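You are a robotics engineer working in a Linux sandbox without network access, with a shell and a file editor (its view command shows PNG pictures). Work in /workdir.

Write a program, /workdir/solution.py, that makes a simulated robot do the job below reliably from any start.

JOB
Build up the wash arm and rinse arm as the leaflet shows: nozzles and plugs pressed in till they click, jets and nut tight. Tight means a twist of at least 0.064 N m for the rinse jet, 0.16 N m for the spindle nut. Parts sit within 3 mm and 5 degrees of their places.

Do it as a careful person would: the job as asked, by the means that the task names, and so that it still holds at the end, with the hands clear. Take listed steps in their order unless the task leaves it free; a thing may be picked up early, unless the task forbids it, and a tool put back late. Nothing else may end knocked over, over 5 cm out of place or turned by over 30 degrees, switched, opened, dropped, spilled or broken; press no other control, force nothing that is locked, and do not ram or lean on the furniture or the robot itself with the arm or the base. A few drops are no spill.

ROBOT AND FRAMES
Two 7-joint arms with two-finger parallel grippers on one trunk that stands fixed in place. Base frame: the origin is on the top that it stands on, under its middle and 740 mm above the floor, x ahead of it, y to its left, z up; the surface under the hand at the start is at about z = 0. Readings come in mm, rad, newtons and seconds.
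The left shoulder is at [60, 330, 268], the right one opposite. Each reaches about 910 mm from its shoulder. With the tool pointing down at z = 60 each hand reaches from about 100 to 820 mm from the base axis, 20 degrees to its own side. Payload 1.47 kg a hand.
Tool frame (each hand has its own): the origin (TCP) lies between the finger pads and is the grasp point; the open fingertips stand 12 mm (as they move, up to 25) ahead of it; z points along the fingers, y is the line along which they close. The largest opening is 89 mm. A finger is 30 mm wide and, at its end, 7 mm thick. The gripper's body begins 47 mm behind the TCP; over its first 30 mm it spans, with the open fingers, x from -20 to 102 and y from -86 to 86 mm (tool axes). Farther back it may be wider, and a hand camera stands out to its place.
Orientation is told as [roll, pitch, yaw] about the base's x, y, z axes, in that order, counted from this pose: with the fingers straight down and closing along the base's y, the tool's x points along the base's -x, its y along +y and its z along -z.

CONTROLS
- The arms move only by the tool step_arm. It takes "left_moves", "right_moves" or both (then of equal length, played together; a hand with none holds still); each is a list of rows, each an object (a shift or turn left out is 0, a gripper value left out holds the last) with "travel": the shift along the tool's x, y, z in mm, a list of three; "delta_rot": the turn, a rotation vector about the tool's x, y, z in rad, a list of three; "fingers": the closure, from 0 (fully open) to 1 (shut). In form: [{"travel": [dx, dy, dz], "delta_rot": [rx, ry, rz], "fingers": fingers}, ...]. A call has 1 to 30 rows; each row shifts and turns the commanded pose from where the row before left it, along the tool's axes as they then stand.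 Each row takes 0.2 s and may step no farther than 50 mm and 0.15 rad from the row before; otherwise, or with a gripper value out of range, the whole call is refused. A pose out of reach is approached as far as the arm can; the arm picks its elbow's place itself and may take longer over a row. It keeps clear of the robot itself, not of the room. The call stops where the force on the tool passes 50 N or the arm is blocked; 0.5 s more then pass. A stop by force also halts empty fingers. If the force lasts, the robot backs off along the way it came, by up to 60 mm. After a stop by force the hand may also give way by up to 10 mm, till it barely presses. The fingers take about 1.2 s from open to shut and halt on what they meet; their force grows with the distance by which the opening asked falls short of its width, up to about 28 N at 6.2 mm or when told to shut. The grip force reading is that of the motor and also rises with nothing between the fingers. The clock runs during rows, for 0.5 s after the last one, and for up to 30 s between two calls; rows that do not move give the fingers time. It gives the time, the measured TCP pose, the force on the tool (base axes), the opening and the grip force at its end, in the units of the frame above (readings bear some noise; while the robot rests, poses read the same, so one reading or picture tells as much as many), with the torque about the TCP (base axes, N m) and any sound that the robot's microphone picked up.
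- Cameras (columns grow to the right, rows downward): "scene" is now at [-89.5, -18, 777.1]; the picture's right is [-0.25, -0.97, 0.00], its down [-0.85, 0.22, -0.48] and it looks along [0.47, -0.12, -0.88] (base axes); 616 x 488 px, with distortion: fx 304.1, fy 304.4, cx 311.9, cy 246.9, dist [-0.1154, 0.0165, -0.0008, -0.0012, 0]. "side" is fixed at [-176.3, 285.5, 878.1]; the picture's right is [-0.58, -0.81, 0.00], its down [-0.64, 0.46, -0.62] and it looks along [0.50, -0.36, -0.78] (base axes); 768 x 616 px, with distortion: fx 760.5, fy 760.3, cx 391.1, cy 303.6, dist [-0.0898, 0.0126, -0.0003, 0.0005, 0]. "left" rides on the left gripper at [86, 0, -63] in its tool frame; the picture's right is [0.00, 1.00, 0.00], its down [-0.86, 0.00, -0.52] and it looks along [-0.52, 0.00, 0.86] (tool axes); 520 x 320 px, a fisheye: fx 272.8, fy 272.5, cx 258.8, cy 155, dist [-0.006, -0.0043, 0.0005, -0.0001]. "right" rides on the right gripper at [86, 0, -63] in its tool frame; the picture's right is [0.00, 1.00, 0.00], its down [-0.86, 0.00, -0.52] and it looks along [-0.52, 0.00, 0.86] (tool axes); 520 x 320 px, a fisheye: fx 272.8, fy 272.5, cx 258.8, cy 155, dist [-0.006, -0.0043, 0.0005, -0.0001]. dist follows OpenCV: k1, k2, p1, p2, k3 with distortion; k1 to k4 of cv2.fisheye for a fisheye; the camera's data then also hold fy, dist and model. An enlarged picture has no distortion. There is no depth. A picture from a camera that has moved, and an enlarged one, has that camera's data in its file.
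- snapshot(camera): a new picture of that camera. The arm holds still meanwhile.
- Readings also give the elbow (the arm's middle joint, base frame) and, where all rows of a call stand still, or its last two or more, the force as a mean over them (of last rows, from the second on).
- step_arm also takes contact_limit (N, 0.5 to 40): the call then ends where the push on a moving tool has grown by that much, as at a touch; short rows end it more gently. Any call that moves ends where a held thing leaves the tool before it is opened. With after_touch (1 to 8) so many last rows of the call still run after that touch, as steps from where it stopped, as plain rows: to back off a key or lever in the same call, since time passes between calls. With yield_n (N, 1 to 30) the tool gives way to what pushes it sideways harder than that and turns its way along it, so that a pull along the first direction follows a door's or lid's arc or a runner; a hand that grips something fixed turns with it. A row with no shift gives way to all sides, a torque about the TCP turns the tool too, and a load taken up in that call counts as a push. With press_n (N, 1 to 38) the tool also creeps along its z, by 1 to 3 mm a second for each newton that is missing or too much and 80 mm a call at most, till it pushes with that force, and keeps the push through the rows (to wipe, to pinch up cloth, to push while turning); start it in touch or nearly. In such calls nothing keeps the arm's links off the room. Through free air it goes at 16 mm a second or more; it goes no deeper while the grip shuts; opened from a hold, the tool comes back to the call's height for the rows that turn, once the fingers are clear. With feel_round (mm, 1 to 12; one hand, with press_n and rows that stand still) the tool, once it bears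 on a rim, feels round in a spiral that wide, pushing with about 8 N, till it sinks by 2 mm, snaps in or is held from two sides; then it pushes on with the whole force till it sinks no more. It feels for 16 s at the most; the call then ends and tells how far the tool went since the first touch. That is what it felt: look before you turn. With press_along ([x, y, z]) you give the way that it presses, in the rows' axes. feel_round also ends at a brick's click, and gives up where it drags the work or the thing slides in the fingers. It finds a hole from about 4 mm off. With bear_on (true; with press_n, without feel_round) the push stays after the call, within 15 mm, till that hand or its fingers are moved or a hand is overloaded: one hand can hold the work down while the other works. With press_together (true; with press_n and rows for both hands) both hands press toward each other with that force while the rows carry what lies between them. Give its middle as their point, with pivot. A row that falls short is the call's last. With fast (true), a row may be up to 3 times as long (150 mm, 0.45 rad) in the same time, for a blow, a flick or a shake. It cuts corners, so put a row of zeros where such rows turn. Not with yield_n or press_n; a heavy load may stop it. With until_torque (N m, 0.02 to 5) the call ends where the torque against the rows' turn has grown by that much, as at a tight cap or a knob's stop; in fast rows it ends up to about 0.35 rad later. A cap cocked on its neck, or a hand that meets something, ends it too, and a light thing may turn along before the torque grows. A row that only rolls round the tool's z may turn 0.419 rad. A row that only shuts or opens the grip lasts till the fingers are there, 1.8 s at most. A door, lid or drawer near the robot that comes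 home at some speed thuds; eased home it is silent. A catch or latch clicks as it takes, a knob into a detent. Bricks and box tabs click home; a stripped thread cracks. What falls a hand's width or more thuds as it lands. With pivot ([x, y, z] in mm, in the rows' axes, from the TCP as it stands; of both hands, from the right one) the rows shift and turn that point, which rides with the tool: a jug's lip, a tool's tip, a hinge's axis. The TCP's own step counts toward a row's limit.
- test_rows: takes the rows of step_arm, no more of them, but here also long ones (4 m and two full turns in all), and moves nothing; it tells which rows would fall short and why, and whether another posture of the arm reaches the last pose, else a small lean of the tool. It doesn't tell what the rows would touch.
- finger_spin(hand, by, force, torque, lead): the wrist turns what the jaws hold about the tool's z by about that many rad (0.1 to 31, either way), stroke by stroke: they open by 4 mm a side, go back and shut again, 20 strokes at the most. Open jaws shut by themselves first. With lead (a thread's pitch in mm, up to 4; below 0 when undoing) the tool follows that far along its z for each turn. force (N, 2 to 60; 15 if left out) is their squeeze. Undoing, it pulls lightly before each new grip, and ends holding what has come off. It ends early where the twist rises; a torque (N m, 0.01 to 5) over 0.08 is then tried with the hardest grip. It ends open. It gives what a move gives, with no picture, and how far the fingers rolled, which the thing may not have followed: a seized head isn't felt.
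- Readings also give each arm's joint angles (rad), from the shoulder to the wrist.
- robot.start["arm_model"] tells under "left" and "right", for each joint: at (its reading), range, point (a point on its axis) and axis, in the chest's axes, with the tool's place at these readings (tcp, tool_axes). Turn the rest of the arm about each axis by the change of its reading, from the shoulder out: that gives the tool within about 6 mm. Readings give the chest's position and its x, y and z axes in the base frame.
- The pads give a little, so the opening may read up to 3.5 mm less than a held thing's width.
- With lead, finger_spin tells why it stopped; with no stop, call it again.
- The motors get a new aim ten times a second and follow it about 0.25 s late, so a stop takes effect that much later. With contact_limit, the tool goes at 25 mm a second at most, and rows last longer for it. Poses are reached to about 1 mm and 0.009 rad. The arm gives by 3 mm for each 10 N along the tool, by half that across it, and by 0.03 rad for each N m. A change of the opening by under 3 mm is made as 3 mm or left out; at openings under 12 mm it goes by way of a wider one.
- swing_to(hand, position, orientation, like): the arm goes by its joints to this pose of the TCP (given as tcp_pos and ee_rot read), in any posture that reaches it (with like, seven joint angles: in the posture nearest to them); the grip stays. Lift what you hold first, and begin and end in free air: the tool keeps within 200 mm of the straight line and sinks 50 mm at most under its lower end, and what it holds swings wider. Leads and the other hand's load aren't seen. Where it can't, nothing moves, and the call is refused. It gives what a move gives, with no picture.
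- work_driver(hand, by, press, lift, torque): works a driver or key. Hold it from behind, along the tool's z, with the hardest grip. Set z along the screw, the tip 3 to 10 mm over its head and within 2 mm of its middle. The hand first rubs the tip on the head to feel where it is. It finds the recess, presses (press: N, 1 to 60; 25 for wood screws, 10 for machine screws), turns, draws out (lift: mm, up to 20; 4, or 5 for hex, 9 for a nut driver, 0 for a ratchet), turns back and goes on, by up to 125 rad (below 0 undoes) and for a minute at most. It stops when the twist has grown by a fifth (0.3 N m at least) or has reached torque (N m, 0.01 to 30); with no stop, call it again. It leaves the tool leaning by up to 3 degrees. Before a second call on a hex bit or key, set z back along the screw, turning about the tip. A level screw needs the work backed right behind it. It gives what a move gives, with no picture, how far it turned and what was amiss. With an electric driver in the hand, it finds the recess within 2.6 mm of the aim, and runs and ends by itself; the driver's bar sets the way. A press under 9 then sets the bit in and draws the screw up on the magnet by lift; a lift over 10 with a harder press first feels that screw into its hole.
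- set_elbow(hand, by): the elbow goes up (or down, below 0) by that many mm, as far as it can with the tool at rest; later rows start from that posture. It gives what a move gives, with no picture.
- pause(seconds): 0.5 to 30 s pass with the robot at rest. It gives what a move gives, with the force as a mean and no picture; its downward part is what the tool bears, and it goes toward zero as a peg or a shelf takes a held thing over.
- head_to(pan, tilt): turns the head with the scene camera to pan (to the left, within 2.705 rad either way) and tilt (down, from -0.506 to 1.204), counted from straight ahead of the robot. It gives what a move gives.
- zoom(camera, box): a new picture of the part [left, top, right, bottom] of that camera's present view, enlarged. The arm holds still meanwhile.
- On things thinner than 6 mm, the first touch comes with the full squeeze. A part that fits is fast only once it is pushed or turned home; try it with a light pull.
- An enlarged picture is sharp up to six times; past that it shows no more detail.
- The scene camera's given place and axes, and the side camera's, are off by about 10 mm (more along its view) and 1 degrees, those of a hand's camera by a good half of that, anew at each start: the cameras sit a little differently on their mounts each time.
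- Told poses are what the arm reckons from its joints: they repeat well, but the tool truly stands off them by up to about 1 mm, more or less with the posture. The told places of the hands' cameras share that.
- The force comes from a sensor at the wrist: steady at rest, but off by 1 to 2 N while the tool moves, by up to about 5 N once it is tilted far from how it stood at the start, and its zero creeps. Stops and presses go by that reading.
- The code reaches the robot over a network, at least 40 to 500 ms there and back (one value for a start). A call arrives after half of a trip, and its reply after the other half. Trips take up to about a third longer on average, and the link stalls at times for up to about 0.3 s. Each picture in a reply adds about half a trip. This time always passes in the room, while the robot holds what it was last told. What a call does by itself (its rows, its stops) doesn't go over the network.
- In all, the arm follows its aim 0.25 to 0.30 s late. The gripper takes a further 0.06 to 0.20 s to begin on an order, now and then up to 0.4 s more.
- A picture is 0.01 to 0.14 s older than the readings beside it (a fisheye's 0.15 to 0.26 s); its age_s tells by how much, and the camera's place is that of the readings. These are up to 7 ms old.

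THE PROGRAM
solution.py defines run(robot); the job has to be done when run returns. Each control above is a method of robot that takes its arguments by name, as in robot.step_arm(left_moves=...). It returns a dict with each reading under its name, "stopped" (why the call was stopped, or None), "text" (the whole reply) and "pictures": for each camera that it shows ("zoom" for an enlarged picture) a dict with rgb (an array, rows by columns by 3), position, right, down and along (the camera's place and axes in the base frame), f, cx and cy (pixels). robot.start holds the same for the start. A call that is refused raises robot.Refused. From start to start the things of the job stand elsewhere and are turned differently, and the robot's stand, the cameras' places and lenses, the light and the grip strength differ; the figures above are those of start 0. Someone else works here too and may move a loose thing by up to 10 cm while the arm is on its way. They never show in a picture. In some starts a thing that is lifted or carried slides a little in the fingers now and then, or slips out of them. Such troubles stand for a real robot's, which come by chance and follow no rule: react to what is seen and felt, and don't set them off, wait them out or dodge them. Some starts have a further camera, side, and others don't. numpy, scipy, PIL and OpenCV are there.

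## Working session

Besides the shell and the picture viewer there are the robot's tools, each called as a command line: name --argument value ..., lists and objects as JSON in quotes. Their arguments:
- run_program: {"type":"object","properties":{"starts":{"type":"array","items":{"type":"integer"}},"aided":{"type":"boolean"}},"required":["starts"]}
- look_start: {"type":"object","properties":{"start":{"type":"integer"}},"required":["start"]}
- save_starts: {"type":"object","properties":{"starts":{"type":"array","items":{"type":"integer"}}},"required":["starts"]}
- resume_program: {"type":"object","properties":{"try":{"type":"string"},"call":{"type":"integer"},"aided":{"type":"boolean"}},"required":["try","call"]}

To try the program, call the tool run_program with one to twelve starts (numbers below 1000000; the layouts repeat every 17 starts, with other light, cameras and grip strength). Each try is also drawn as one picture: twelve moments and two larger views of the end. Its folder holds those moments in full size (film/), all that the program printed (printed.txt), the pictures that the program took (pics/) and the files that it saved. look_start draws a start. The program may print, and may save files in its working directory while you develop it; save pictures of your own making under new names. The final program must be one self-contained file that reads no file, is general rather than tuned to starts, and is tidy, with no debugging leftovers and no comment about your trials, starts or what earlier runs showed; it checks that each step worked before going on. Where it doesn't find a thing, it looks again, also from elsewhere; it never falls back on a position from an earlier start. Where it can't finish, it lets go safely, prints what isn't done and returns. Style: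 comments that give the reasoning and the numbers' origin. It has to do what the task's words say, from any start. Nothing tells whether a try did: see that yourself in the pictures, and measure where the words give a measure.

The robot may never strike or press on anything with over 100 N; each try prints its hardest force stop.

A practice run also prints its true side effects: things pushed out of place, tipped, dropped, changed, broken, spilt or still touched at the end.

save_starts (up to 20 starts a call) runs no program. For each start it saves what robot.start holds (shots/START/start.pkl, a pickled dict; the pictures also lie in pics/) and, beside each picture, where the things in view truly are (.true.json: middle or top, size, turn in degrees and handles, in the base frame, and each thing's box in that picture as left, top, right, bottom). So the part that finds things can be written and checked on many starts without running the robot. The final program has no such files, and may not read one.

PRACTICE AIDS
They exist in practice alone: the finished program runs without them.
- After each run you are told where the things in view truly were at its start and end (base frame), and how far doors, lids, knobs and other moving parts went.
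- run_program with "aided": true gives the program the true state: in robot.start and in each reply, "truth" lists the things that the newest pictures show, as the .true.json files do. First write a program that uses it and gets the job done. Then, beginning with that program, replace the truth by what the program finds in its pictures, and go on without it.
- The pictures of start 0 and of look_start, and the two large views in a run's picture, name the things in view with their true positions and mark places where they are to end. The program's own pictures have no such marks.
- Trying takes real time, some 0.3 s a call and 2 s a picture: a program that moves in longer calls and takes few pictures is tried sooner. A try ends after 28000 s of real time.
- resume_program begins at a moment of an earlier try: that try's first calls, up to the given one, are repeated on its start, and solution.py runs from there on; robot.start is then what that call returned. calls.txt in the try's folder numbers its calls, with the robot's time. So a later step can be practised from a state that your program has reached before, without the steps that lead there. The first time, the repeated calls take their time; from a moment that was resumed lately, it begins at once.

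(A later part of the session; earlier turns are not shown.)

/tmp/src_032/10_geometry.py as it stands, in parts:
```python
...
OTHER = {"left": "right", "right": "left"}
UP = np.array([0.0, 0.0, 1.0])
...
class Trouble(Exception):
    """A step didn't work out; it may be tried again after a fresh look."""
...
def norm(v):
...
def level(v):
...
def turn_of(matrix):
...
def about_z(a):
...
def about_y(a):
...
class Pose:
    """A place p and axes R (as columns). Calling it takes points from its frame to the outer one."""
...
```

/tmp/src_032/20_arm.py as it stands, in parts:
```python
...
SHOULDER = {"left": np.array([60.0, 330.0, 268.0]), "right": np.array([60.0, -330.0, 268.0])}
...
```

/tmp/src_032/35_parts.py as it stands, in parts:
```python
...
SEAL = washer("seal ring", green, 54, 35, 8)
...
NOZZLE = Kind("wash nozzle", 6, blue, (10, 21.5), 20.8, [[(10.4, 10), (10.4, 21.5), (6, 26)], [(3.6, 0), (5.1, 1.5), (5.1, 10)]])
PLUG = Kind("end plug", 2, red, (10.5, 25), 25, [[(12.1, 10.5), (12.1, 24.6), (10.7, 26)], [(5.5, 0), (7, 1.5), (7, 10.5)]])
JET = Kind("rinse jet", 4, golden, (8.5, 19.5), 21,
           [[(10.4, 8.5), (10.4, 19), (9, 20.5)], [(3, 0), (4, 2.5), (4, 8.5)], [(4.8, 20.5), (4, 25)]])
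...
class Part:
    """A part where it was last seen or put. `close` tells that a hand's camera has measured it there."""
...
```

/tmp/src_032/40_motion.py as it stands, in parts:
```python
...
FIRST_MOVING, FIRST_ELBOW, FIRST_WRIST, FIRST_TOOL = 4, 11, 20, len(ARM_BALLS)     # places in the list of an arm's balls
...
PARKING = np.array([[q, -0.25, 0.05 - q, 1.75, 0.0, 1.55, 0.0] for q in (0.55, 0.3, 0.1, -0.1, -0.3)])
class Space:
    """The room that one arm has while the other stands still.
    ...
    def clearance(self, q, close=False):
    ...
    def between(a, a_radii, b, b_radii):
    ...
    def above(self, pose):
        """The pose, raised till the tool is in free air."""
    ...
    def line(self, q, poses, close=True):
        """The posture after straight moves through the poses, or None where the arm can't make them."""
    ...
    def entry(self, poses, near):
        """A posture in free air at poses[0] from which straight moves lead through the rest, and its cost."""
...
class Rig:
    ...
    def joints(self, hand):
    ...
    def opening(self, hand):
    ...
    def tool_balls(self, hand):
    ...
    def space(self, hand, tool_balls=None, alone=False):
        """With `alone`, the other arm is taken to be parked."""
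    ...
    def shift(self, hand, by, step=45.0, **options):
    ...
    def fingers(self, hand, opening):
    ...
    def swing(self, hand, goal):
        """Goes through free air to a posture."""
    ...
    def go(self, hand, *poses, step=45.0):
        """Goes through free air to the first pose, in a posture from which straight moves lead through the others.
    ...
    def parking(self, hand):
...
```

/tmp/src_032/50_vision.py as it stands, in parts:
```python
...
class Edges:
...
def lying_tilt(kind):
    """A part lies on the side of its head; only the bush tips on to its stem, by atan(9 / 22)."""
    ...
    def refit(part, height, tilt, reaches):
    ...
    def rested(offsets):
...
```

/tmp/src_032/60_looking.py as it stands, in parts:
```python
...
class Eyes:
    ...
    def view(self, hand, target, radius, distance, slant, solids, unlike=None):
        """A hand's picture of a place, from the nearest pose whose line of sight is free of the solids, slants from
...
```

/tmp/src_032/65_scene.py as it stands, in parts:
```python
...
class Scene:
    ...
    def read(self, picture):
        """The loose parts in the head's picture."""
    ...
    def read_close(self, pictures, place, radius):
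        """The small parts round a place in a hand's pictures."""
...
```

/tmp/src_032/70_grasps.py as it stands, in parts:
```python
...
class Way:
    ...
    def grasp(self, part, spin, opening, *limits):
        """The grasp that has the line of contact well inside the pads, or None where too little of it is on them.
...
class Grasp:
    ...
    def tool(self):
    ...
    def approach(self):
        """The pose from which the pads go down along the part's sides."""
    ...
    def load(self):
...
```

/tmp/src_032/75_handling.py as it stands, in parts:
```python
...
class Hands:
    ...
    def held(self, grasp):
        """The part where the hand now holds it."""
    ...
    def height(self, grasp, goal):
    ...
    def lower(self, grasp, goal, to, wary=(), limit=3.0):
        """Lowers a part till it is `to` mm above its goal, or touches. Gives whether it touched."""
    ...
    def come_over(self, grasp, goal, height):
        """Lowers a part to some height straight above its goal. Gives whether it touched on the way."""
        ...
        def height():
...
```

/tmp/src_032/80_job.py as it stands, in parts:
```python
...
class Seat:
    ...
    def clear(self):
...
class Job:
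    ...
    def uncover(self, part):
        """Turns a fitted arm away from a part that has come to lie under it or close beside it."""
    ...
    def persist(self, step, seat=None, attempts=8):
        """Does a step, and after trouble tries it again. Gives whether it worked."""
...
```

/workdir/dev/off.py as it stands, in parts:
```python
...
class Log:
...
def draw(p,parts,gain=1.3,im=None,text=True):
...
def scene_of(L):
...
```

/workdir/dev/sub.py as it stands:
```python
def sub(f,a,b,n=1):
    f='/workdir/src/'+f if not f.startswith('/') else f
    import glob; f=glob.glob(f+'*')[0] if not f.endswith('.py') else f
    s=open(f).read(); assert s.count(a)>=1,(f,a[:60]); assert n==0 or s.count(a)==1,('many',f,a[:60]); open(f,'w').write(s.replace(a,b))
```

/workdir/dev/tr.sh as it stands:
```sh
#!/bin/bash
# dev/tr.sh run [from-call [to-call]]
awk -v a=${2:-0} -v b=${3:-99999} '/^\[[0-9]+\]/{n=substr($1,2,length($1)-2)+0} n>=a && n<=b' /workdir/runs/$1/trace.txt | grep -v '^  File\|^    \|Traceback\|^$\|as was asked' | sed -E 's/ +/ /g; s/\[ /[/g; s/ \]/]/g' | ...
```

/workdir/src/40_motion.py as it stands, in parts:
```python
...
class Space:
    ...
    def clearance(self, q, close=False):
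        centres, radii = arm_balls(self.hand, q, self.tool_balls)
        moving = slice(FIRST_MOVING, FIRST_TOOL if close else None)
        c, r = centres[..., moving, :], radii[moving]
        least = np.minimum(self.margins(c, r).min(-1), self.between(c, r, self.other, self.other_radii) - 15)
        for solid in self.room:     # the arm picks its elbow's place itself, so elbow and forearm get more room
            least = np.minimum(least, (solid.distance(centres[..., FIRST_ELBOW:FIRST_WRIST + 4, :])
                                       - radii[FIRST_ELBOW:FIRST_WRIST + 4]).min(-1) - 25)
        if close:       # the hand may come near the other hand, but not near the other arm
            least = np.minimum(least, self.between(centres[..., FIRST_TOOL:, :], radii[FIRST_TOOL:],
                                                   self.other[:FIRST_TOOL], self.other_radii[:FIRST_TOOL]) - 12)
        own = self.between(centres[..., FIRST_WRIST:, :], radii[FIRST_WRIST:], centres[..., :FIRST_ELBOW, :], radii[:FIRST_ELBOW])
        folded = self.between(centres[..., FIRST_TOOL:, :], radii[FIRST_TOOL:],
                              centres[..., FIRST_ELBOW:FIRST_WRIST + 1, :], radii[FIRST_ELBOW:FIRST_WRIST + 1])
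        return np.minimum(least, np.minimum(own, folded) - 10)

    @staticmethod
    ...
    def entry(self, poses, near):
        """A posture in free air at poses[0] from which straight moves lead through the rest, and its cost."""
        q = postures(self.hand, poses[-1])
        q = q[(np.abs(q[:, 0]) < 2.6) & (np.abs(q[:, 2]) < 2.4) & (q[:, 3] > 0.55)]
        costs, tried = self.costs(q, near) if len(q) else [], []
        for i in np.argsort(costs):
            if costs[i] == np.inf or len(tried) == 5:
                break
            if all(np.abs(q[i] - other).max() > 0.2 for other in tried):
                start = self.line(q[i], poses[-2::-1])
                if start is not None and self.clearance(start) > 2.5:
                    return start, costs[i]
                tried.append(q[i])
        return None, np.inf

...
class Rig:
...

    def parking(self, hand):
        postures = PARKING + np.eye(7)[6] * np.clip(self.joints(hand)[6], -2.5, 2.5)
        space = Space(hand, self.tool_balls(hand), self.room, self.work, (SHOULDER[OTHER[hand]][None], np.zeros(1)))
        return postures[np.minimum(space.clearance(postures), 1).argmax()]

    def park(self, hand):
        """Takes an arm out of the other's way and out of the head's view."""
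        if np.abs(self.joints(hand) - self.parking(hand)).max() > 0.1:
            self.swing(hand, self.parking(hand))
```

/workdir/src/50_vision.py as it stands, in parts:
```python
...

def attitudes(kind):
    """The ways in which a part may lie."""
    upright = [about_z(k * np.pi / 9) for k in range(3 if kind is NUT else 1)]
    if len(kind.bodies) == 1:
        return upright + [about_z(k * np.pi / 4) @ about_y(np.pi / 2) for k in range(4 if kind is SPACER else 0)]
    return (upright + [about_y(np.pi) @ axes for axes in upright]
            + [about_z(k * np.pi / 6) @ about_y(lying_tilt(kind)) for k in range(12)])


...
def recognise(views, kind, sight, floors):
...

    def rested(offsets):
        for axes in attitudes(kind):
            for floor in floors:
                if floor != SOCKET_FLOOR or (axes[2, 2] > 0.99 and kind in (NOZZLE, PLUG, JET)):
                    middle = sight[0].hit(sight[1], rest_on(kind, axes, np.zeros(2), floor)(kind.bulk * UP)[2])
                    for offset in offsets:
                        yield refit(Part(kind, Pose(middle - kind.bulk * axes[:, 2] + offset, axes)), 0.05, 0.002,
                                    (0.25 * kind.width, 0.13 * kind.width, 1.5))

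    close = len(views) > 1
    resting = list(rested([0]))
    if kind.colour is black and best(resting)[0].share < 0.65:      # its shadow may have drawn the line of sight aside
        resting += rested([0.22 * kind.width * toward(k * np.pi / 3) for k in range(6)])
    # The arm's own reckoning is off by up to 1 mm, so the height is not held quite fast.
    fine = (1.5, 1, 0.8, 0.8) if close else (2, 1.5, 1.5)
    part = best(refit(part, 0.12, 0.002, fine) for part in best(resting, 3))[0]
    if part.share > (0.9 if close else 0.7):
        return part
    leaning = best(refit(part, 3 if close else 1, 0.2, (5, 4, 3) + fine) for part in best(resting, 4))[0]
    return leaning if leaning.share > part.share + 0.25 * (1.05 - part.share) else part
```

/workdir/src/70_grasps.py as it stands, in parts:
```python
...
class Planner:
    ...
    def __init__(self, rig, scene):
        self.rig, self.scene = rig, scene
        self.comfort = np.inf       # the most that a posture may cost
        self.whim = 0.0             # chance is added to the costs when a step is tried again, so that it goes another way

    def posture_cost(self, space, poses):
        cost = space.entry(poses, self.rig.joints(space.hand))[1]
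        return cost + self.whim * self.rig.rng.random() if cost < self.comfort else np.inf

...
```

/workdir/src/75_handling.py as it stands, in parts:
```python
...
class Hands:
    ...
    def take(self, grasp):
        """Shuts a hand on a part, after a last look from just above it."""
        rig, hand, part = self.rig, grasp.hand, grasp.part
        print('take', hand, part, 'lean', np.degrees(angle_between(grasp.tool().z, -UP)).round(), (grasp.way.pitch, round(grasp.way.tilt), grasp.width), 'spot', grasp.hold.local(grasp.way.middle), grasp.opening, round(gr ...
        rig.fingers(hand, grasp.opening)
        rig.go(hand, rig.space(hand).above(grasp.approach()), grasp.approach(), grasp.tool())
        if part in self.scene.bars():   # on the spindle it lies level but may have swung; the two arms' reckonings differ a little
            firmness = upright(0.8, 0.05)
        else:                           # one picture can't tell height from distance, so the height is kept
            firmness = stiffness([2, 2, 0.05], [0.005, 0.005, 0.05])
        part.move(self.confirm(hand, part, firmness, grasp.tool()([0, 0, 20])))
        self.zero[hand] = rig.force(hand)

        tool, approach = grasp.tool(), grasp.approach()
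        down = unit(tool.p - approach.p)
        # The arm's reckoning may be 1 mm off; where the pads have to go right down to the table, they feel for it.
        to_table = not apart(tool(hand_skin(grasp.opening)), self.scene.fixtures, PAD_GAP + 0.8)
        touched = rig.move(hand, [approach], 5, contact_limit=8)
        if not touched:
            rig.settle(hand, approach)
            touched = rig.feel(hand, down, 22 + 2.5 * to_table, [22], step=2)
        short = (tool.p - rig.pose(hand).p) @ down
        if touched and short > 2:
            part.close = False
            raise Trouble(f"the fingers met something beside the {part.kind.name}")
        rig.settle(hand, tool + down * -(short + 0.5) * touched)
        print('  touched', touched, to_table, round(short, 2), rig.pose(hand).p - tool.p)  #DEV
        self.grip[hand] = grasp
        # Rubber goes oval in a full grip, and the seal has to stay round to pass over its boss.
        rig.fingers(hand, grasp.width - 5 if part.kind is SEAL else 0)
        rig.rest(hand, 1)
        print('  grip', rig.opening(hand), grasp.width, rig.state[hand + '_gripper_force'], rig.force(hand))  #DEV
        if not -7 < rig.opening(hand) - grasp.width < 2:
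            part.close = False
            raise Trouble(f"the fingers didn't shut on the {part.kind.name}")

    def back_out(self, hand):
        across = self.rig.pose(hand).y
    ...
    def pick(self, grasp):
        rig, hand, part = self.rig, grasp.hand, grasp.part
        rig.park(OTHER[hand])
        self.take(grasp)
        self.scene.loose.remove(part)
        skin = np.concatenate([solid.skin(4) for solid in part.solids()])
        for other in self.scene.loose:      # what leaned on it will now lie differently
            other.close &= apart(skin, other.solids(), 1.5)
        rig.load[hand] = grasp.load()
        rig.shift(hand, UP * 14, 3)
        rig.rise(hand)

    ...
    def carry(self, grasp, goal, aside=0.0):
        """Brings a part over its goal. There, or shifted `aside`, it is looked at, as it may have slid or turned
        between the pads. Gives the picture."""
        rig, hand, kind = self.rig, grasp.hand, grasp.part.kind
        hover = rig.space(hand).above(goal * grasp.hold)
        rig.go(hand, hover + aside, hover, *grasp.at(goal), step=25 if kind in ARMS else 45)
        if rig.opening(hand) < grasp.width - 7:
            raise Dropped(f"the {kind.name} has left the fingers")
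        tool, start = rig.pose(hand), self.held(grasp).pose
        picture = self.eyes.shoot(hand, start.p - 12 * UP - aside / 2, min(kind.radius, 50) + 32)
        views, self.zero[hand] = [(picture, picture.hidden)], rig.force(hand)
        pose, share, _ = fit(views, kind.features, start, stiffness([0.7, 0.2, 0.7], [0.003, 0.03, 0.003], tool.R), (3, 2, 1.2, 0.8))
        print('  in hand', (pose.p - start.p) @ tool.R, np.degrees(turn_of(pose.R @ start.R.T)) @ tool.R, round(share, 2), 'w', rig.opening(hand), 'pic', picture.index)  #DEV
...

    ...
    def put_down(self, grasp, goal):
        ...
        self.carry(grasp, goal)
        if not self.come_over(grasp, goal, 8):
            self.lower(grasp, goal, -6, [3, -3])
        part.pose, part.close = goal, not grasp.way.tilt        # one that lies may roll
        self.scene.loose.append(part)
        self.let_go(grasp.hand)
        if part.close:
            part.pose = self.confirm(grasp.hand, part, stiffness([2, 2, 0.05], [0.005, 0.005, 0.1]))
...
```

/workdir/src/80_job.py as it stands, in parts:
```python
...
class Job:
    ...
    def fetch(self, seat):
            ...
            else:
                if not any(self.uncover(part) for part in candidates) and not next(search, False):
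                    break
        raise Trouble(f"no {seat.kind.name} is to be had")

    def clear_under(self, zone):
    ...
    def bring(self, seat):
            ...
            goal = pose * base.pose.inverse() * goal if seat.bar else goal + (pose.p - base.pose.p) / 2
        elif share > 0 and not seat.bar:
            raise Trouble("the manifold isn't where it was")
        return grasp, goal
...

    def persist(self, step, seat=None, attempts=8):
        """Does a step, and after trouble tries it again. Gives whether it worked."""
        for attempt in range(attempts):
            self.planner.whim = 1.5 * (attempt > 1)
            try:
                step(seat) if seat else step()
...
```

```bash
cd /workdir && cat > /tmp/e1.py <<'EOF'
exec(open('/workdir/dev/sub.py').read())
# 1: more room between the tool and the shoulder's column
sub('40', '''        return np.minimum(least, np.minimum(own, folded) - 10)
''', '''        # The robot's own guard holds the tool some 22 mm off the column under the shoulder.
        column = self.between(centres[..., FIRST_TOOL:, :], radii[FIRST_TOOL:],
                              centres[..., :FIRST_MOVING + 1, :], radii[:FIRST_MOVING + 1])
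        return np.minimum(least, np.minimum(np.minimum(own, folded) - 10, column - 24))
''')
sub('75', '''        if touched and short > 2:
            part.close = False
            raise Trouble(f"the fingers met something beside the {part.kind.name}")
''', '''        if touched and short > 2:
            part.close = False
            raise Trouble(f"the fingers met something beside the {part.kind.name}")
        if norm(tool.p - rig.pose(hand).p) > 5:
            raise Trouble(f"the {hand} arm falls short of the {part.kind.name}")
''')
sub('75', '''            self.lower(grasp, goal, -6, [3, -3])
        part.pose, part.close''', '''            self.lower(grasp, goal, -6, [3, -3])
        if self.height(grasp, goal) > 10 or norm(level(self.held(grasp).pose.p - goal.p)) > 8:
            self.planner.failed.append((grasp.hand, goal * grasp.hold))
            raise Trouble(f"the {part.kind.name} can't be put down there")
        part.pose, part.close''')
# 2: failure memory
sub('70', '''so that it goes another way

''', '''so that it goes another way
        self.failed = []            # the hands and tool poses with which a part wasn't taken or put down after all

''')
sub('70', '''        cost = space.entry(poses, self.rig.joints(space.hand))[1]
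''', '''        if any(hand == space.hand and norm(pose.p - poses[-1].p) < 12 and norm(turn_of(pose.R.T @ poses[-1].R)) < 0.3
               for hand, pose in self.failed):
            return np.inf
        cost = space.entry(poses, self.rig.joints(space.hand))[1]
''')
sub('75', '''        rig.fingers(hand, grasp.opening)
        rig.go(hand, rig.space(hand).above(grasp.approach()), grasp.approach(), grasp.tool())
''', '''        self.planner.failed.append((hand, grasp.tool()))        # until it has worked
        rig.fingers(hand, grasp.opening)
        rig.go(hand, rig.space(hand).above(grasp.approach()), grasp.approach(), grasp.tool())
''')
sub('75', '''            raise Trouble(f"the fingers didn't shut on the {part.kind.name}")
''', '''            raise Trouble(f"the fingers didn't shut on the {part.kind.name}")
        self.planner.failed.pop()
''')
EOF
python3 /tmp/e1.py; cat dev/off.py; cat dev/ck.py; cat dev/resume.sh; cat dev/t.sh
```

```text
# offline helpers: exec(open('/workdir/dev/off.py').read())
import glob,pickle,sys,time,json
sys.path.insert(0,'/workdir/dev')
from mos import mosaic
exec(''.join(open(f).read() for f in sorted(glob.glob('/workdir/src/*.py'))))
np.set_printoptions(precision=2,suppress=True,linewidth=170)
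class Log:
    def __init__(s,run):
        s.dir=glob.glob(f'/workdir/runs/{run}')[0]; s.L=pickle.load(open(s.dir+'/log.pkl','rb'))
        s.files=sorted(glob.glob(s.dir+'/pics/*_zoom.png'),key=lambda f:int(f.split('/')[-1].split('_')[0]))[-len(s.L):]
        s.bench=Pose(*s.L[-1]['bench'])
    def __getitem__(s,i):
        e=s.L[i]; raw=cv2.imread(s.files[i])[...,::-1]
        p=Picture(cv2.GaussianBlur(raw.astype(np.float32),(0,0),0.9)/e['white'].astype(np.float32),Pose(*e['pose']),e['f'],e['centre'])
        p.hidden=cv2.imdecode(e['hidden'],0); p.meta=e; p.index=i; return p
    def pano(s,k=1):
        i=[j for j,e in enumerate(s.L) if e['name']=='scene'][1+6*k:7+6*k]
        return overhead([s[j] for j in i],s.bench.p+[-280,-630,0],s.bench.p+[260,620,0],1.4)
def bgr(p,gain=1.0): return (p.rgb[...,::-1]*gain).clip(0,255).astype(np.uint8).copy()
def truth(start): return json.load(open(f'/workdir/shots/{start%17}/pics/000_scene.true.json'))['things']
class Stub: pass
def draw(p,parts,gain=1.3,im=None,text=True):
    im=bgr(p,gain) if im is None else im
    for a in parts:
        for f in a.kind.features:
            if f.facing and f.facing*(unit(p.pose.p-a.pose.p)@a.pose.z)<0.2: continue
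            X,n=outline(p,f,a.pose,3)
            for u,v in p.project(X).round().astype(int):
                if 0<=u<im.shape[1] and 0<=v<im.shape[0]: im[v,u]=(255,0,255)
        u,v=p.project(a.pose.p).astype(int)
        if text: cv2.putText(im,f'{a.kind.name.split()[-1][:3]} {a.tilt():.0f} {a.share:.2f}',(u-25,v-int(min(a.kind.radius,25)*p.scale(a.pose.p))-2),0,0.4,(0,255,255),1)
    return im
def scene_of(L):
    e=Stub(); e.bench=L.bench; e.bounds=lambda:Eyes.bounds(e); S=Scene(None,e); S.fixtures=[x.moved(L.bench) for x in (*RACKS.values(), *RESTS, MAT, TABLE)]; return S
exec(open('/workdir/dev/ck.py').read())
def load(run,name):
    return unpack(open(glob.glob(f'/workdir/runs/{run}/ck_{name}.pkl')[0],'rb').read(),None)
def why(job,part,ways):
    P=job.planner; G=list(P.grasps(part,ways)); print('geometric',len(G),[(g.way.pitch,round(g.way.tilt),round(np.degrees(angle_between(g.tool().z,-UP)))) for g in G][:14])
    for h in HANDS:
        for g in G[:6]:
            sp=job.rig.space(h,hand_balls(g.opening),alone=True); q=postures(h,g.tool()); n0=len(q)
            q=q[(np.abs(q[:, 0]) < 2.6) & (np.abs(q[:, 2]) < 2.4) & (q[:, 3] > 0.55)]
            c=sp.clearance(q,True) if len(q) else [-99]; hov=sp.above(g.approach())
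            print(h,n0,len(q),'best clear %.0f'%np.max(c),q[np.argmax(c)] if len(q) else '', 'hover',hov.p-g.tool().p,'entry',sp.entry([hov,g.approach(),g.tool()],job.rig.joints(h))[1])

import pickle, io
def _names(): return {id(v): k for k, v in globals().items() if isinstance(v, (type, Kind, Solid)) and not k.startswith('_') and k.isidentifier() and (isinstance(v, type) and v.__module__ == Pose.__module__ or k.isupper())}
def ckpt(job, name):
    names = _names()
    class P(pickle.Pickler):
        def persistent_id(s, o): return 'robot' if o is job.rig.robot else names.get(id(o))
    state = job.rig.state; job.rig.state = {k: v for k, v in state.items() if k not in ('pictures', 'truth', 'arm_model')}
    with open(f'ck_{name}.pkl', 'wb') as f: P(f).dump(job)
    job.rig.state = state
def unpack(data, robot):
    class U(pickle.Unpickler):
        def persistent_load(s, k): return robot if k == 'robot' else globals()[k]
    return U(io.BytesIO(data)).load()
#!/bin/bash
# dev/resume.sh run ckpt bodyfile : builds solution.py that unpacks the checkpoint into `job` and runs the body
cd /workdir && { echo "import base64"; echo "CK = '$(base64 -w0 runs/$1/ck_$2.pkl)'"; echo "def run(robot):"; echo "    job = unpack(base64.b64decode(CK), robot); CALLS[0] = $2; rig, scene, hands = job.rig, job.scene, job.hands"; echo "    if not hasattr(rig, 'axes'): rig.axes = {h: rig.pose(h).R for h in HANDS}"; echo "    try:"; sed 's/^/        /' $3; echo "    except Exception as e:"; echo "        say(traceback.format_exc()); print('FAIL', repr(e)); ckpt(job, 'fail')"; echo "    save_log()"; } > /tmp/runfile.py && dev/build.sh /tmp/runfile.py
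t () 
{ 
    n=$(grep "TROUBLE" runs/$1/trace.txt | sed -n "$2p" | sed -E 's/\[([0-9]+)\].*/\1/');
    W=${W:-170} dev/tr.sh $1 $((n-$3)) $((n+$4));
    echo
}
```

```bash
cd /workdir && cat > /tmp/e2.py <<'EOF'
exec(open('/workdir/dev/sub.py').read())
sub('75', '''        if not self.come_over(grasp, goal, 8):
            self.lower(grasp, goal, -6, [3, -3])
        if self.height(grasp, goal) > 10 or norm(level(self.held(grasp).pose.p - goal.p)) > 8:
            self.planner.failed.append((grasp.hand, goal * grasp.hold))
            raise Trouble(f"the {part.kind.name} can't be put down there")
''', '''        touched = self.come_over(grasp, goal, 8) or self.lower(grasp, goal, -6, [3, -3])
        if not touched and self.height(grasp, goal) > 5:
            self.planner.failed.append((grasp.hand, goal * grasp.hold))
            raise Trouble(f"the {grasp.hand} arm falls short of the table")
''')
sub('80', '''            else:
                if not any(self.uncover(part) for part in candidates) and not next(search, False):
                    break
''', '''            else:
                if self.planner.failed:
                    self.planner.failed.clear()
                elif not any(self.uncover(part) for part in candidates) and not next(search, False):
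                    break
''')
sub('80', '''    def persist(self, step, seat=None, attempts=8):
        """Does a step, and after trouble tries it again. Gives whether it worked."""
        for attempt in range(attempts):
            self.planner.whim = 1.5 * (attempt > 1)
''', '''    def persist(self, step, seat=None, attempts=12):
        """Does a step, and after trouble tries it again. Gives whether it worked."""
        failed, count = self.planner.failed, len(self.planner.failed)
        for attempt in range(attempts):
            if len(failed) == count:        # no grasp was to blame this time, so all get another chance
                failed.clear()
            count, self.planner.whim = len(failed), 1.5 * (attempt > 1)
''')
sub('80', '''        elif share > 0 and not seat.bar:
''', '''        elif 0 < share < 0.3 and not seat.bar:
''')
EOF
python3 /tmp/e2.py
grep -h "isn't where it was" -B6 runs/032_*/trace.txt | grep -E "refit manifold|TROUBLE" | cut -c1-200; echo; grep -h "refit manifold" runs/032_*/trace.txt | awk '{print $(NF-2)}' | sort -n | head -40 | tr '\n' ' '; echo; grep -h -i "thud" runs/03[0-2]_*/trace.txt | cut -c1-220 | head -40; cat dev/trace.py
```

```text
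[1180]   refit manifold[369.7   0.   -0. ] t0 a-0 s0.80 by [-0.    0.69 -0.  ] [0.02 0.   0.2 ] 0.42 pic 151
[1180] TROUBLE rinse arm Trouble("the manifold isn't where it was") None

0.0 0.0 0.0 0.0 0.0 0.42 0.6 0.61 0.65 0.65 0.66 0.66 0.67 0.67 0.67 0.67 0.68 0.68 0.68 0.68 0.69 0.71 0.71 0.72 0.72 0.72 0.72 0.72 0.72 0.72 0.72 0.72 0.73 0.73 0.74 0.74 0.74 0.75 0.75 0.75 
[1369]    >> heard: thud
[94]    >> heard: thud


# ---- development tracing (not part of the final program)
import pickle, time, traceback
np.set_printoptions(precision=2, suppress=True, linewidth=170)
Picture.index = -1
LOG = []; MOVES = []; OUT = open('trace.txt', 'w'); CALLS = [0]; T0 = time.time()
def say(*a): print(f'[{CALLS[0]}]', *a, file=OUT, flush=True)
_call = Rig.call
def _traced(s, control, **a):
    CALLS[0] += 1; q0 = {h: s.joints(h) for h in HANDS}
    try: r = _call(s, control, **a)
    except NoWay as e: say('   REFUSED', control, str(e)[:150]); raise
    except Trouble as e:
        r = s.state; MOVES.append((CALLS[0], control, a, {k: v for k, v in r.items() if k not in ('pictures', 'text')}, r.get('text', ''))); say('   STOP!', control, str(e)[:110]); raise
    MOVES.append((CALLS[0], control, a, {k: v for k, v in r.items() if k not in ('pictures', 'text')}, r['text'] if r.get('stopped') or 'press_n' in a else ''))
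    if r.get('stopped') and 'as was asked' not in r['stopped']: say('   STOP', control, r['stopped'][:110])
    if control == 'swing_to':
        off = np.abs(s.joints(a['hand']) - a['like']).max()
        if off > 0.3 or r.get('stopped'): say('   swing off', a['hand'], q0[a['hand']], '->', np.array(a['like']), 'got', s.joints(a['hand']))
    for l in r['text'].split('\n'):
        if l.startswith('heard'): say('   >>', l)
    return r
Rig.call = _traced
_zoom = Eyes.zoom
def _zoomed(s, name, box):
    p = _zoom(s, name, box)
    LOG.append(dict(call=CALLS[0], name=name, pose=(p.pose.p, p.pose.R), f=p.f, centre=p.centre, white=s.cameras[name].white, hidden=cv2.imencode('.png', p.hidden)[1],
                    tool={h: (s.rig.pose(h).p, s.rig.pose(h).R, s.rig.opening(h)) for h in HANDS}, bench=None if s.bench is None else (s.bench.p, s.bench.R)))
    LOG[-1]['truth'] = MOVES[-1][3].get('truth')
    p.index = len(LOG) - 1
    return p
Eyes.zoom = _zoomed
def save_log(): pickle.dump(LOG, open('log.pkl', 'wb')); pickle.dump(MOVES, open('moves.pkl', 'wb'))
```

```bash
cd /workdir && grep -h -A3 "take .* seal" runs/032_*/trace.txt | grep " grip" | head -20; grep -l thud runs/03[0-2]_*/trace.txt; python3 - <<'EOF'
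import pickle,glob
for d in sorted(glob.glob('/workdir/runs/032_*')):
    t=open(d+'/trace.txt').read()
    if '[94]    >> heard: thud' in t:
        M=pickle.load(open(d+'/moves.pkl','rb'))
        for m in M:
            if 80<=m[0]<=100: print(d[-8:],m[0],m[1],[m[3].get(k) for k in ('left_gripper_width','left_gripper_force','right_gripper_width','right_gripper_force')],m[3].get('stopped'))
EOF
```

```text
[93]   grip 49.7 54 1.9 [0.34 0.26 1.7 ]
[86]   grip 49.3 54 1.1 [-0.41 -0.71  1.01]
[95]   grip 49.5 54 1.2 [0.19 0.05 1.34]
[92]   grip 49.6 54 0.5 [-0.36 -0.57  0.68]
[91]   grip 49.3 54 0.7 [ 0.   -0.64  1.12]
[162]   grip 54.0 54 13.4 [-0.17 -0.75  0.95]
[92]   grip 49.6 54 0.8 [ 0.16 -0.4   1.22]
[97]   grip 49.3 54 0.7 [0.16 0.   1.08]
[89]   grip 49.6 54 1.3 [0.75 0.33 1.76]
[115]   grip 49.6 54 1.9 [0.3  0.53 0.7 ]
[87]   grip 49.7 54 2.0 [ 0.56 -1.3   2.23]
[94]   grip 49.2 54 0.9 [0.51 0.09 0.41]
[95]   grip 49.5 54 1.0 [0.07 0.28 0.59]
[87]   grip 49.3 54 0.6 [ 0.29 -0.51  0.12]
runs/030_start0/trace.txt
runs/032_start40/trace.txt
_start40 80 zoom [None, None, None, None] None
_start40 81 step_arm [66.1, 0.1, 88.8, 0.0] None
_start40 82 swing_to [66.1, 0.0, 88.8, 0.1] None
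_start40 83 swing_to [66.1, 0.0, 88.8, 0.1] None
_start40 84 swing_to [66.1, 0.1, 88.8, 0.0] None
_start40 85 swing_to [66.1, 0.1, 88.8, 0.1] None
_start40 86 step_arm [66.1, 0.0, 88.8, 0.1] None
_start40 87 zoom [None, None, None, None] None
_start40 88 step_arm [66.1, 0.0, 88.8, 0.0] None
_start40 89 step_arm [66.1, 0.0, 88.8, 0.1] None
_start40 90 step_arm [49.3, 0.2, 88.8, 0.1] None
_start40 91 step_arm [49.3, 0.7, 88.8, 0.0] None
_start40 92 step_arm [49.3, 0.5, 88.8, 0.1] None
_start40 93 step_arm [49.3, 0.6, 88.8, 0.1] None
_start40 94 step_arm [48.7, 0.0, 88.8, 0.0] None
_start40 95 step_arm [48.7, 0.0, 88.8, 0.1] None
_start40 96 zoom [None, None, None, None] None
_start40 97 step_arm [48.7, 0.0, 88.8, 0.2] None
_start40 98 step_arm [48.7, 0.0, 88.8, 0.1] None
_start40 99 step_arm [48.7, 0.0, 88.8, 0.1] None
_start40 100 step_arm [48.7, 0.1, 88.8, 0.1] None
```

```bash
cd /workdir && cat > /tmp/e3.py <<'EOF'
exec(open('/workdir/dev/sub.py').read())
sub('75', '''        if rig.opening(hand) < grasp.width - 7:
            raise Dropped''', '''        if rig.opening(hand) < grasp.width - 7 or kind is SEAL and "thud" in rig.heard:     # the fingers don't shut after the seal
            raise Dropped''')
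sub('75', '''        rig.load[hand] = grasp.load()
        rig.shift(hand, UP * 14, 3)
''', '''        rig.load[hand], rig.heard = grasp.load(), ""
        rig.shift(hand, UP * 14, 3)
''')
sub('40', '''                if start is not None and self.clearance(start) > 2.5:
''', '''                if start is not None and self.clearance(start) > 2.5 and self.line(start, poses[1:]) is not None:
''')
sub('40', '''    def parking(self, hand):
        postures = PARKING + np.eye(7)[6] * np.clip(self.joints(hand)[6], -2.5, 2.5)
        space = Space(hand, self.tool_balls(hand), self.room, self.work, (SHOULDER[OTHER[hand]][None], np.zeros(1)))
        return postures[np.minimum(space.clearance(postures), 1).argmax()]

    def park(self, hand):
        """Takes an arm out of the other's way and out of the head's view."""
        if np.abs(self.joints(hand) - self.parking(hand)).max() > 0.1:
            self.swing(hand, self.parking(hand))
''', '''    def parking(self, hand):
        """The posture that an arm has once it is parked."""
        now = self.joints(hand)
        postures = PARKING + np.eye(7)[6] * np.clip(now[6], -2.5, 2.5)
        space = Space(hand, self.tool_balls(hand), self.room, self.work, (SHOULDER[OTHER[hand]][None], np.zeros(1)))
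        best = postures[np.minimum(space.clearance(postures), 1).argmax()]
        return now if np.abs(now - best).max() < 0.1 else best

    def park(self, hand):
        """Takes an arm out of the other's way and out of the head's view."""
        if (self.parking(hand) != self.joints(hand)).any():
            self.swing(hand, self.parking(hand))
''')
EOF
python3 /tmp/e3.py
grep -n -E "inspect|TROUBLE" runs/032_start45/trace.txt | cut -c1-260 | head -50; cat dev/pics.py
```

```text
8:[78] inspect [310.29 144.94  12.  ] [seal[310.5 145.2  12. ] t0 a-0 s0.93]
32:[147] inspect [404.5  125.06  12.  ] [thrust[404.5 124.8  11.5] t0 a0 s0.96]
48:[190] inspect [ 368.54 -110.93   16.  ] [spacer[ 369.4 -111.4   15.4] t1 a-3 s0.92]
58:[217] inspect [ 314.27 -124.66   34.5 ] [bush[ 315.1 -125.5   34.4] t0 a-0 s0.94]
68:[245] inspect [ 341.16 -190.     19.  ] [jet[ 342.6 -190.7   18.9] t180 a180 s0.79]
106:[344] inspect [253.56 151.78  18.4 ] [nozzle[254.7 152.2  18.3] t90 a-11 s0.95]
115:[369] inspect [229.75 119.87  18.4 ] [nozzle[229.9 119.6  18.3] t90 a-91 s0.96]
156:[467] inspect [229.34 232.19  18.36] [nozzle[230.4 230.9  16.1] t91 a-65 s0.89]
165:[500] inspect [229.7  179.87  18.39] [nozzle[229.8 179.3  18.5] t90 a60 s0.96]
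204:[592] inspect [224.29 320.57  18.36] [nozzle[223.7 321.4  18.5] t90 a158 s0.75]
214:[624] inspect [229.62 269.87  18.4 ] [nozzle[231.7 269.   18.4] t90 a-120 s0.98]
256:[716] inspect [267.66 391.1   10.4 ] [nozzle[267.3 392.3  10.5] t90 a157 s0.93]
275:[768] inspect [229.58 314.87  18.4 ] [nozzle[229.6 314.9  18.6] t90 a90 s0.90]
321:[852] inspect [358.13 365.32  10.4 ] [nozzle[358.7 365.7  10.5] t90 a98 s0.95]
330:[881] inspect [229.58 314.87  18.36] [nozzle[231.4 314.9  18.3] t90 a90 s0.97]
370:[968] inspect [326.8  368.11  10.4 ] [plug[314.4 387.3  19. ] t0 a-1 s0.85]
374:[982] inspect [327.39 367.03  10.4 ] [plug[313.7 387.3  17.8] t0 a0 s0.82, nozzle[325.9 368.2  10.4] t90 a-122 s0.54]
377:[989] TROUBLE wash nozzle at -140 mm Trouble("the wash nozzle isn't where it should be") None
383:[1025] inspect [327.29 367.    10.4 ] [plug[314.5 387.1  17.8] t0 a0 s0.75]
387:[1039] inspect [326.85 368.1   10.4 ] [plug[314.4 386.9  17.9] t0 a-0 s0.73]
396:[1077] inspect [328.35 367.15  10.4 ] [plug[314.7 386.8  17.8] t0 a0 s0.75]
414:[1147] TROUBLE wash nozzle at -140 mm Trouble('no wash nozzle is to be had') None
420:[1179] inspect [327.28 367.04  10.4 ] [plug[314.4 387.   17.8] t0 a0 s0.83]
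424:[1193] inspect [326.82 368.12  10.4 ] [plug[314.4 387.   17.8] t0 a0 s0.79]
433:[1236] inspect [328.23 367.3   10.4 ] [plug[315.  386.9  17.9] t0 a0 s0.66]
448:[1307] TROUBLE wash nozzle at -140 mm Trouble('no wash nozzle is to be had') None
454:[1339] inspect [326.7 368.1  10.4] [plug[314.2 386.9  17.9] t0 a-0 s0.81]
458:[1353] inspect [326.72 368.12  10.4 ] [plug[314.  387.   17.9] t0 a-0 s0.80, nozzle[327.8 367.4  12.9] t66 a152 s0.80]
467:[1387] inspect [229.58 314.87  18.39] [nozzle[232.1 313.4  17.3] t90 a29 s0.90]
507:[1475] inspect [313.96 387.01  17.89] [plug[314.1 387.2  17.8] t0 a-0 s0.83]
547:[1558] inspect [411.65 363.44  12.1 ] [plug[412.4 363.7  12.2] t90 a98 s0.94]
609:[1699] inspect [ 292.4  -106.67   18.4 ] [jet[ 293.5 -108.    18.4] t90 a149 s0.83]
618:[1728] inspect [ 244.95 -105.11   18.4 ] [jet[ 244.5 -106.    18.4] t90 a150 s0.83]
651:[1808] inspect [ 241.42 -262.47   19.  ] [jet[ 241.2 -262.5   22.1] t0 a-0 s0.68]
675:[1868] inspect [ 340.6  -362.46   11.  ] [jet[ 339.  -361.6   14. ] t0 a0 s0.87]
699:[1921] inspect [ 281.95 -363.16   11.  ] [jet[ 280.6 -362.3   14. ] t0 a-0 s0.86]
733:[1987] inspect [ 170.84 -234.27    4.  ] [top[ 171.2 -235.7    3.9] t0 a-0 s0.58]
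749:[2039] inspect [ 522.42 -149.75   14.25] [nut[ 510.9 -147.7   26.9] t0 a1 s0.76]
# usage: dev/pics.py size run:i,j,k run:...   -> /tmp/v.png
exec(open('/workdir/dev/off.py').read())
size=int(sys.argv[1]); ims=[]
for a in sys.argv[2:]:
    run,idx=a.split(':'); L=Log(run)
    for i in idx.split(','):
        p=L[int(i)]; im=cv2.resize(bgr(p,1.15),(size,size),interpolation=cv2.INTER_AREA); cv2.putText(im,f'{run[9:]}:{i}',(3,14),0,0.5,(0,255,255),1); ims.append(im)
n=min(len(ims),1600//size); ims+=[ims[0]*0]*(-len(ims)%n)
cv2.imwrite('/tmp/v.png',np.vstack([np.hstack(ims[k:k+n]) for k in range(0,len(ims),n)]))
```

```bash
cd /workdir && cat > /tmp/t1.py <<'EOF'
say=lambda *a:None
exec(open('/workdir/dev/off.py').read())
import builtins
L=Log('032_start45'); S=scene_of(L); ims=[]
for (a,b) in ((122,123),(130,131),(143,144),(239,240)):
    S.loose=[Part(NOZZLE,Pose([327,367.5,10.4])),Part(PLUG,Pose([314,387,18]))]
    P=[L[a],L[b]]; t=time.time()
    f=S.read_close(P,np.array([327,367.5,10.4]),45); print(a,f,round(time.time()-t,1))
    ims+=[cv2.resize(draw(p,f),(380,380)) for p in P]
L=Log('032_start43'); S=scene_of(L)
for i in range(222,248): print(i,L.L[i]['name'],L.L[i]['call'],end='; ')
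cv2.imwrite('/tmp/v.png',np.vstack([np.hstack(ims[:4]),np.hstack(ims[4:8])]))
EOF
OMP_NUM_THREADS=1 python3 /tmp/t1.py; grep -n -E "inspect|TROUBLE" runs/032_start43/trace.txt | cut -c1-260 | tail -22
```

```text
122 [plug[314.4 387.3  19. ] t0 a-1 s0.85] 0.5
130 [plug[313.8 387.3  17.8] t0 a0 s0.78] 0.6
143 [plug[314.5 387.1  17.8] t0 a0 s0.75] 0.5
239 [plug[314.  387.   17.9] t0 a-0 s0.80, nozzle[327.8 367.4  12.9] t66 a152 s0.80] 1.0
222 right 1601; 223 right 1604; 224 right 1611; 225 right 1614; 226 right 1621; 227 right 1624; 228 right 1631; 229 right 1640; 230 scene 1645; 231 scene 1646; 232 scene 1647; 233 scene 1648; 234 scene 1649; 235 scene 1650; 236 right 1657; 237 right 1663; 238 right 1666; 239 right 1672; 240 right 1675; 241 right 1681; 242 right 1685; 243 right 1702; 244 right 1709; 245 scene 1716; 246 scene 1717; 247 scene 1718; 312:[811] inspect [230.45 224.87  18.36] [nozzle[230.5 224.5  16.6] t91 a-150 s0.96]
351:[900] inspect [143.26 194.52   8.25] [plug[144.2 194.9   8.3] t180 a180 s0.76]
356:[917] TROUBLE end plug at -180 mm Trouble("the fingers didn't shut on the end plug") None
362:[961] inspect [143.26 194.49   8.25] [plug[144.4 195.4   8.3] t180 a-180 s0.85]
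371:[993] inspect [230.39 149.87  21.71] [plug[232.5 145.9  20.1] t90 a120 s0.85]
408:[1067] inspect [389.64 382.94   8.25] [plug[384.4 378.6  17.8] t0 a0 s0.82]
465:[1180] TROUBLE rinse arm Trouble("the manifold isn't where it was") None
492:[1260] inspect [ 411.83 -276.57   19.  ] [jet[ 410.1 -274.7   22.8] t1 a-7 s0.86]
515:[1299] TROUBLE rinse jet at +70 mm Trouble('the rinse jet came tight too early') None
551:[1387] inspect [ 259.2  -274.35   18.4 ] []
552:[1397] inspect [ 230.23 -347.77   11.  ] [jet[ 230.3 -346.9   14. ] t0 a-0 s0.87]
576:[1452] inspect [ 387.87 -383.14   11.  ] [jet[ 386.  -380.9   14.1] t0 a-0 s0.87]
604:[1511] inspect [ 259.22 -274.23   18.4 ] [jet[ 257.8 -274.2   18.4] t90 a64 s0.52]
624:[1563] inspect [ 230.04 -315.13   18.4 ] []
636:[1614] inspect [ 229.84 -313.88   18.4 ] []
638:[1631] inspect [ 229.37 -315.21   19.2 ] [jet[ 230.3 -315.3   18.4] t90 a-24 s0.58]
641:[1640] TROUBLE rinse jet at -135 mm Trouble("the rinse jet isn't where it should be") None
649:[1681] inspect [ 229.97 -314.85   18.4 ] [jet[ 230.1 -315.6   18.4] t90 a-92 s0.51]
661:[1709] TROUBLE rinse jet at -135 mm Trouble("the rinse jet isn't where it should be") None
668:[1744] inspect [ 222.55 -252.6    18.38] [jet[ 223.4 -251.5   18.3] t90 a79 s0.89]
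714:[1841] inspect [ 318.5  -350.46    3.94] [top[ 316.  -348.2    9. ] t21 a3 s0.96]
729:[1879] inspect [ 476.51 -289.98   14.25] [nut[ 466.6 -284.    28.2] t1 a30 s0.86]
```

```bash
cd /workdir && cat > /tmp/e4.py <<'EOF'
exec(open('/workdir/dev/sub.py').read())
sub('50', '''    return (upright + [about_y(np.pi) @ axes for axes in upright]
            + [about_z(k * np.pi / 6) @ about_y(lying_tilt(kind)) for k in range(12)])
''', '''    return upright + [about_y(np.pi) @ axes for axes in upright] + tilted(lying_tilt(kind))
''')
sub('50', '''def attitudes(kind):
''', '''def tilted(*tilts):
    return [about_z(k * np.pi / 6) @ about_y(tilt) for tilt in tilts for k in range(12)]


def attitudes(kind):
''')
sub('50', '''    def rested(offsets):
        for axes in attitudes(kind):
''', '''    def rested(ways, offsets=(0,)):
        for axes in ways:
''')
sub('50', '''    resting = list(rested([0]))
''', '''    resting = list(rested(attitudes(kind)))
''')
sub('50', '''        resting += rested([0.22''', '''        resting += rested(attitudes(kind), [0.22''')
sub('50', '''    leaning = best(refit(part, 3 if close else 1, 0.2, (5, 4, 3) + fine) for part in best(resting, 4))[0]
''', '''    starts = best(resting, 4)
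    if close and part.share < 0.75:
        starts += best(rested(tilted(*np.radians([30, 60, 120, 150]))), 5)
    leaning = best(refit(part, 3 if close else 1, 0.2, (5, 4, 3) + fine) for part in starts)[0]
''')
EOF
python3 /tmp/e4.py
cat > /tmp/t1.py <<'EOF'
say=lambda *a:None
exec(open('/workdir/dev/off.py').read())
L=Log('032_start45'); S=scene_of(L); ims=[]
for (a,b) in ((122,123),(130,131),(143,144),(239,240)):
    S.loose=[Part(NOZZLE,Pose([327,367.5,10.4])),Part(PLUG,Pose([314,387,18]))]
    P=[L[a],L[b]]; t=time.time()
    f=S.read_close(P,np.array([327,367.5,10.4]),45); print(a,f,round(time.time()-t,1))
    if a<140: ims+=[cv2.resize(draw(p,f),(380,380)) for p in P]
L=Log('032_start43'); S=scene_of(L)
for (a,b) in ((224,225),(227,228),(241,242)):
    S.loose=[Part(JET,Pose([230,-315,18.4]))]
    P=[L[a],L[b]]; t=time.time()
    f=S.read_close(P,np.array([230,-315,18.4]),45); print(a,f,round(time.time()-t,1))
    if a!=227: ims+=[cv2.resize(draw(p,f),(380,380)) for p in P]
cv2.imwrite('/tmp/v.png',np.vstack([np.hstack(ims[:4]),np.hstack(ims[4:8])]))
EOF
OMP_NUM_THREADS=1 python3 /tmp/t1.py
```

```text
122 [nozzle[327.7 367.7  13.3] t58 a146 s0.96, plug[314.4 387.3  19. ] t0 a116 s0.85] 3.7
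130 [nozzle[327.3 367.4  12.3] t59 a146 s0.96, plug[313.7 387.3  17.8] t0 a0 s0.83] 3.7
143 [plug[314.5 387.1  17.8] t0 a0 s0.74, nozzle[327.5 367.3  12.2] t58 a146 s0.98] 2.4
239 [nozzle[327.7 367.4  12.8] t58 a146 s0.98, plug[314.  387.   17.9] t0 a-0 s0.80] 2.9
224 [jet[ 230.1 -315.5   18.6] t140 a-155 s0.86] 2.5
227 [jet[ 230.2 -315.6   18.4] t139 a-155 s0.81] 1.7
241 [jet[ 230.5 -316.3   18.7] t133 a-148 s0.86] 1.8
```

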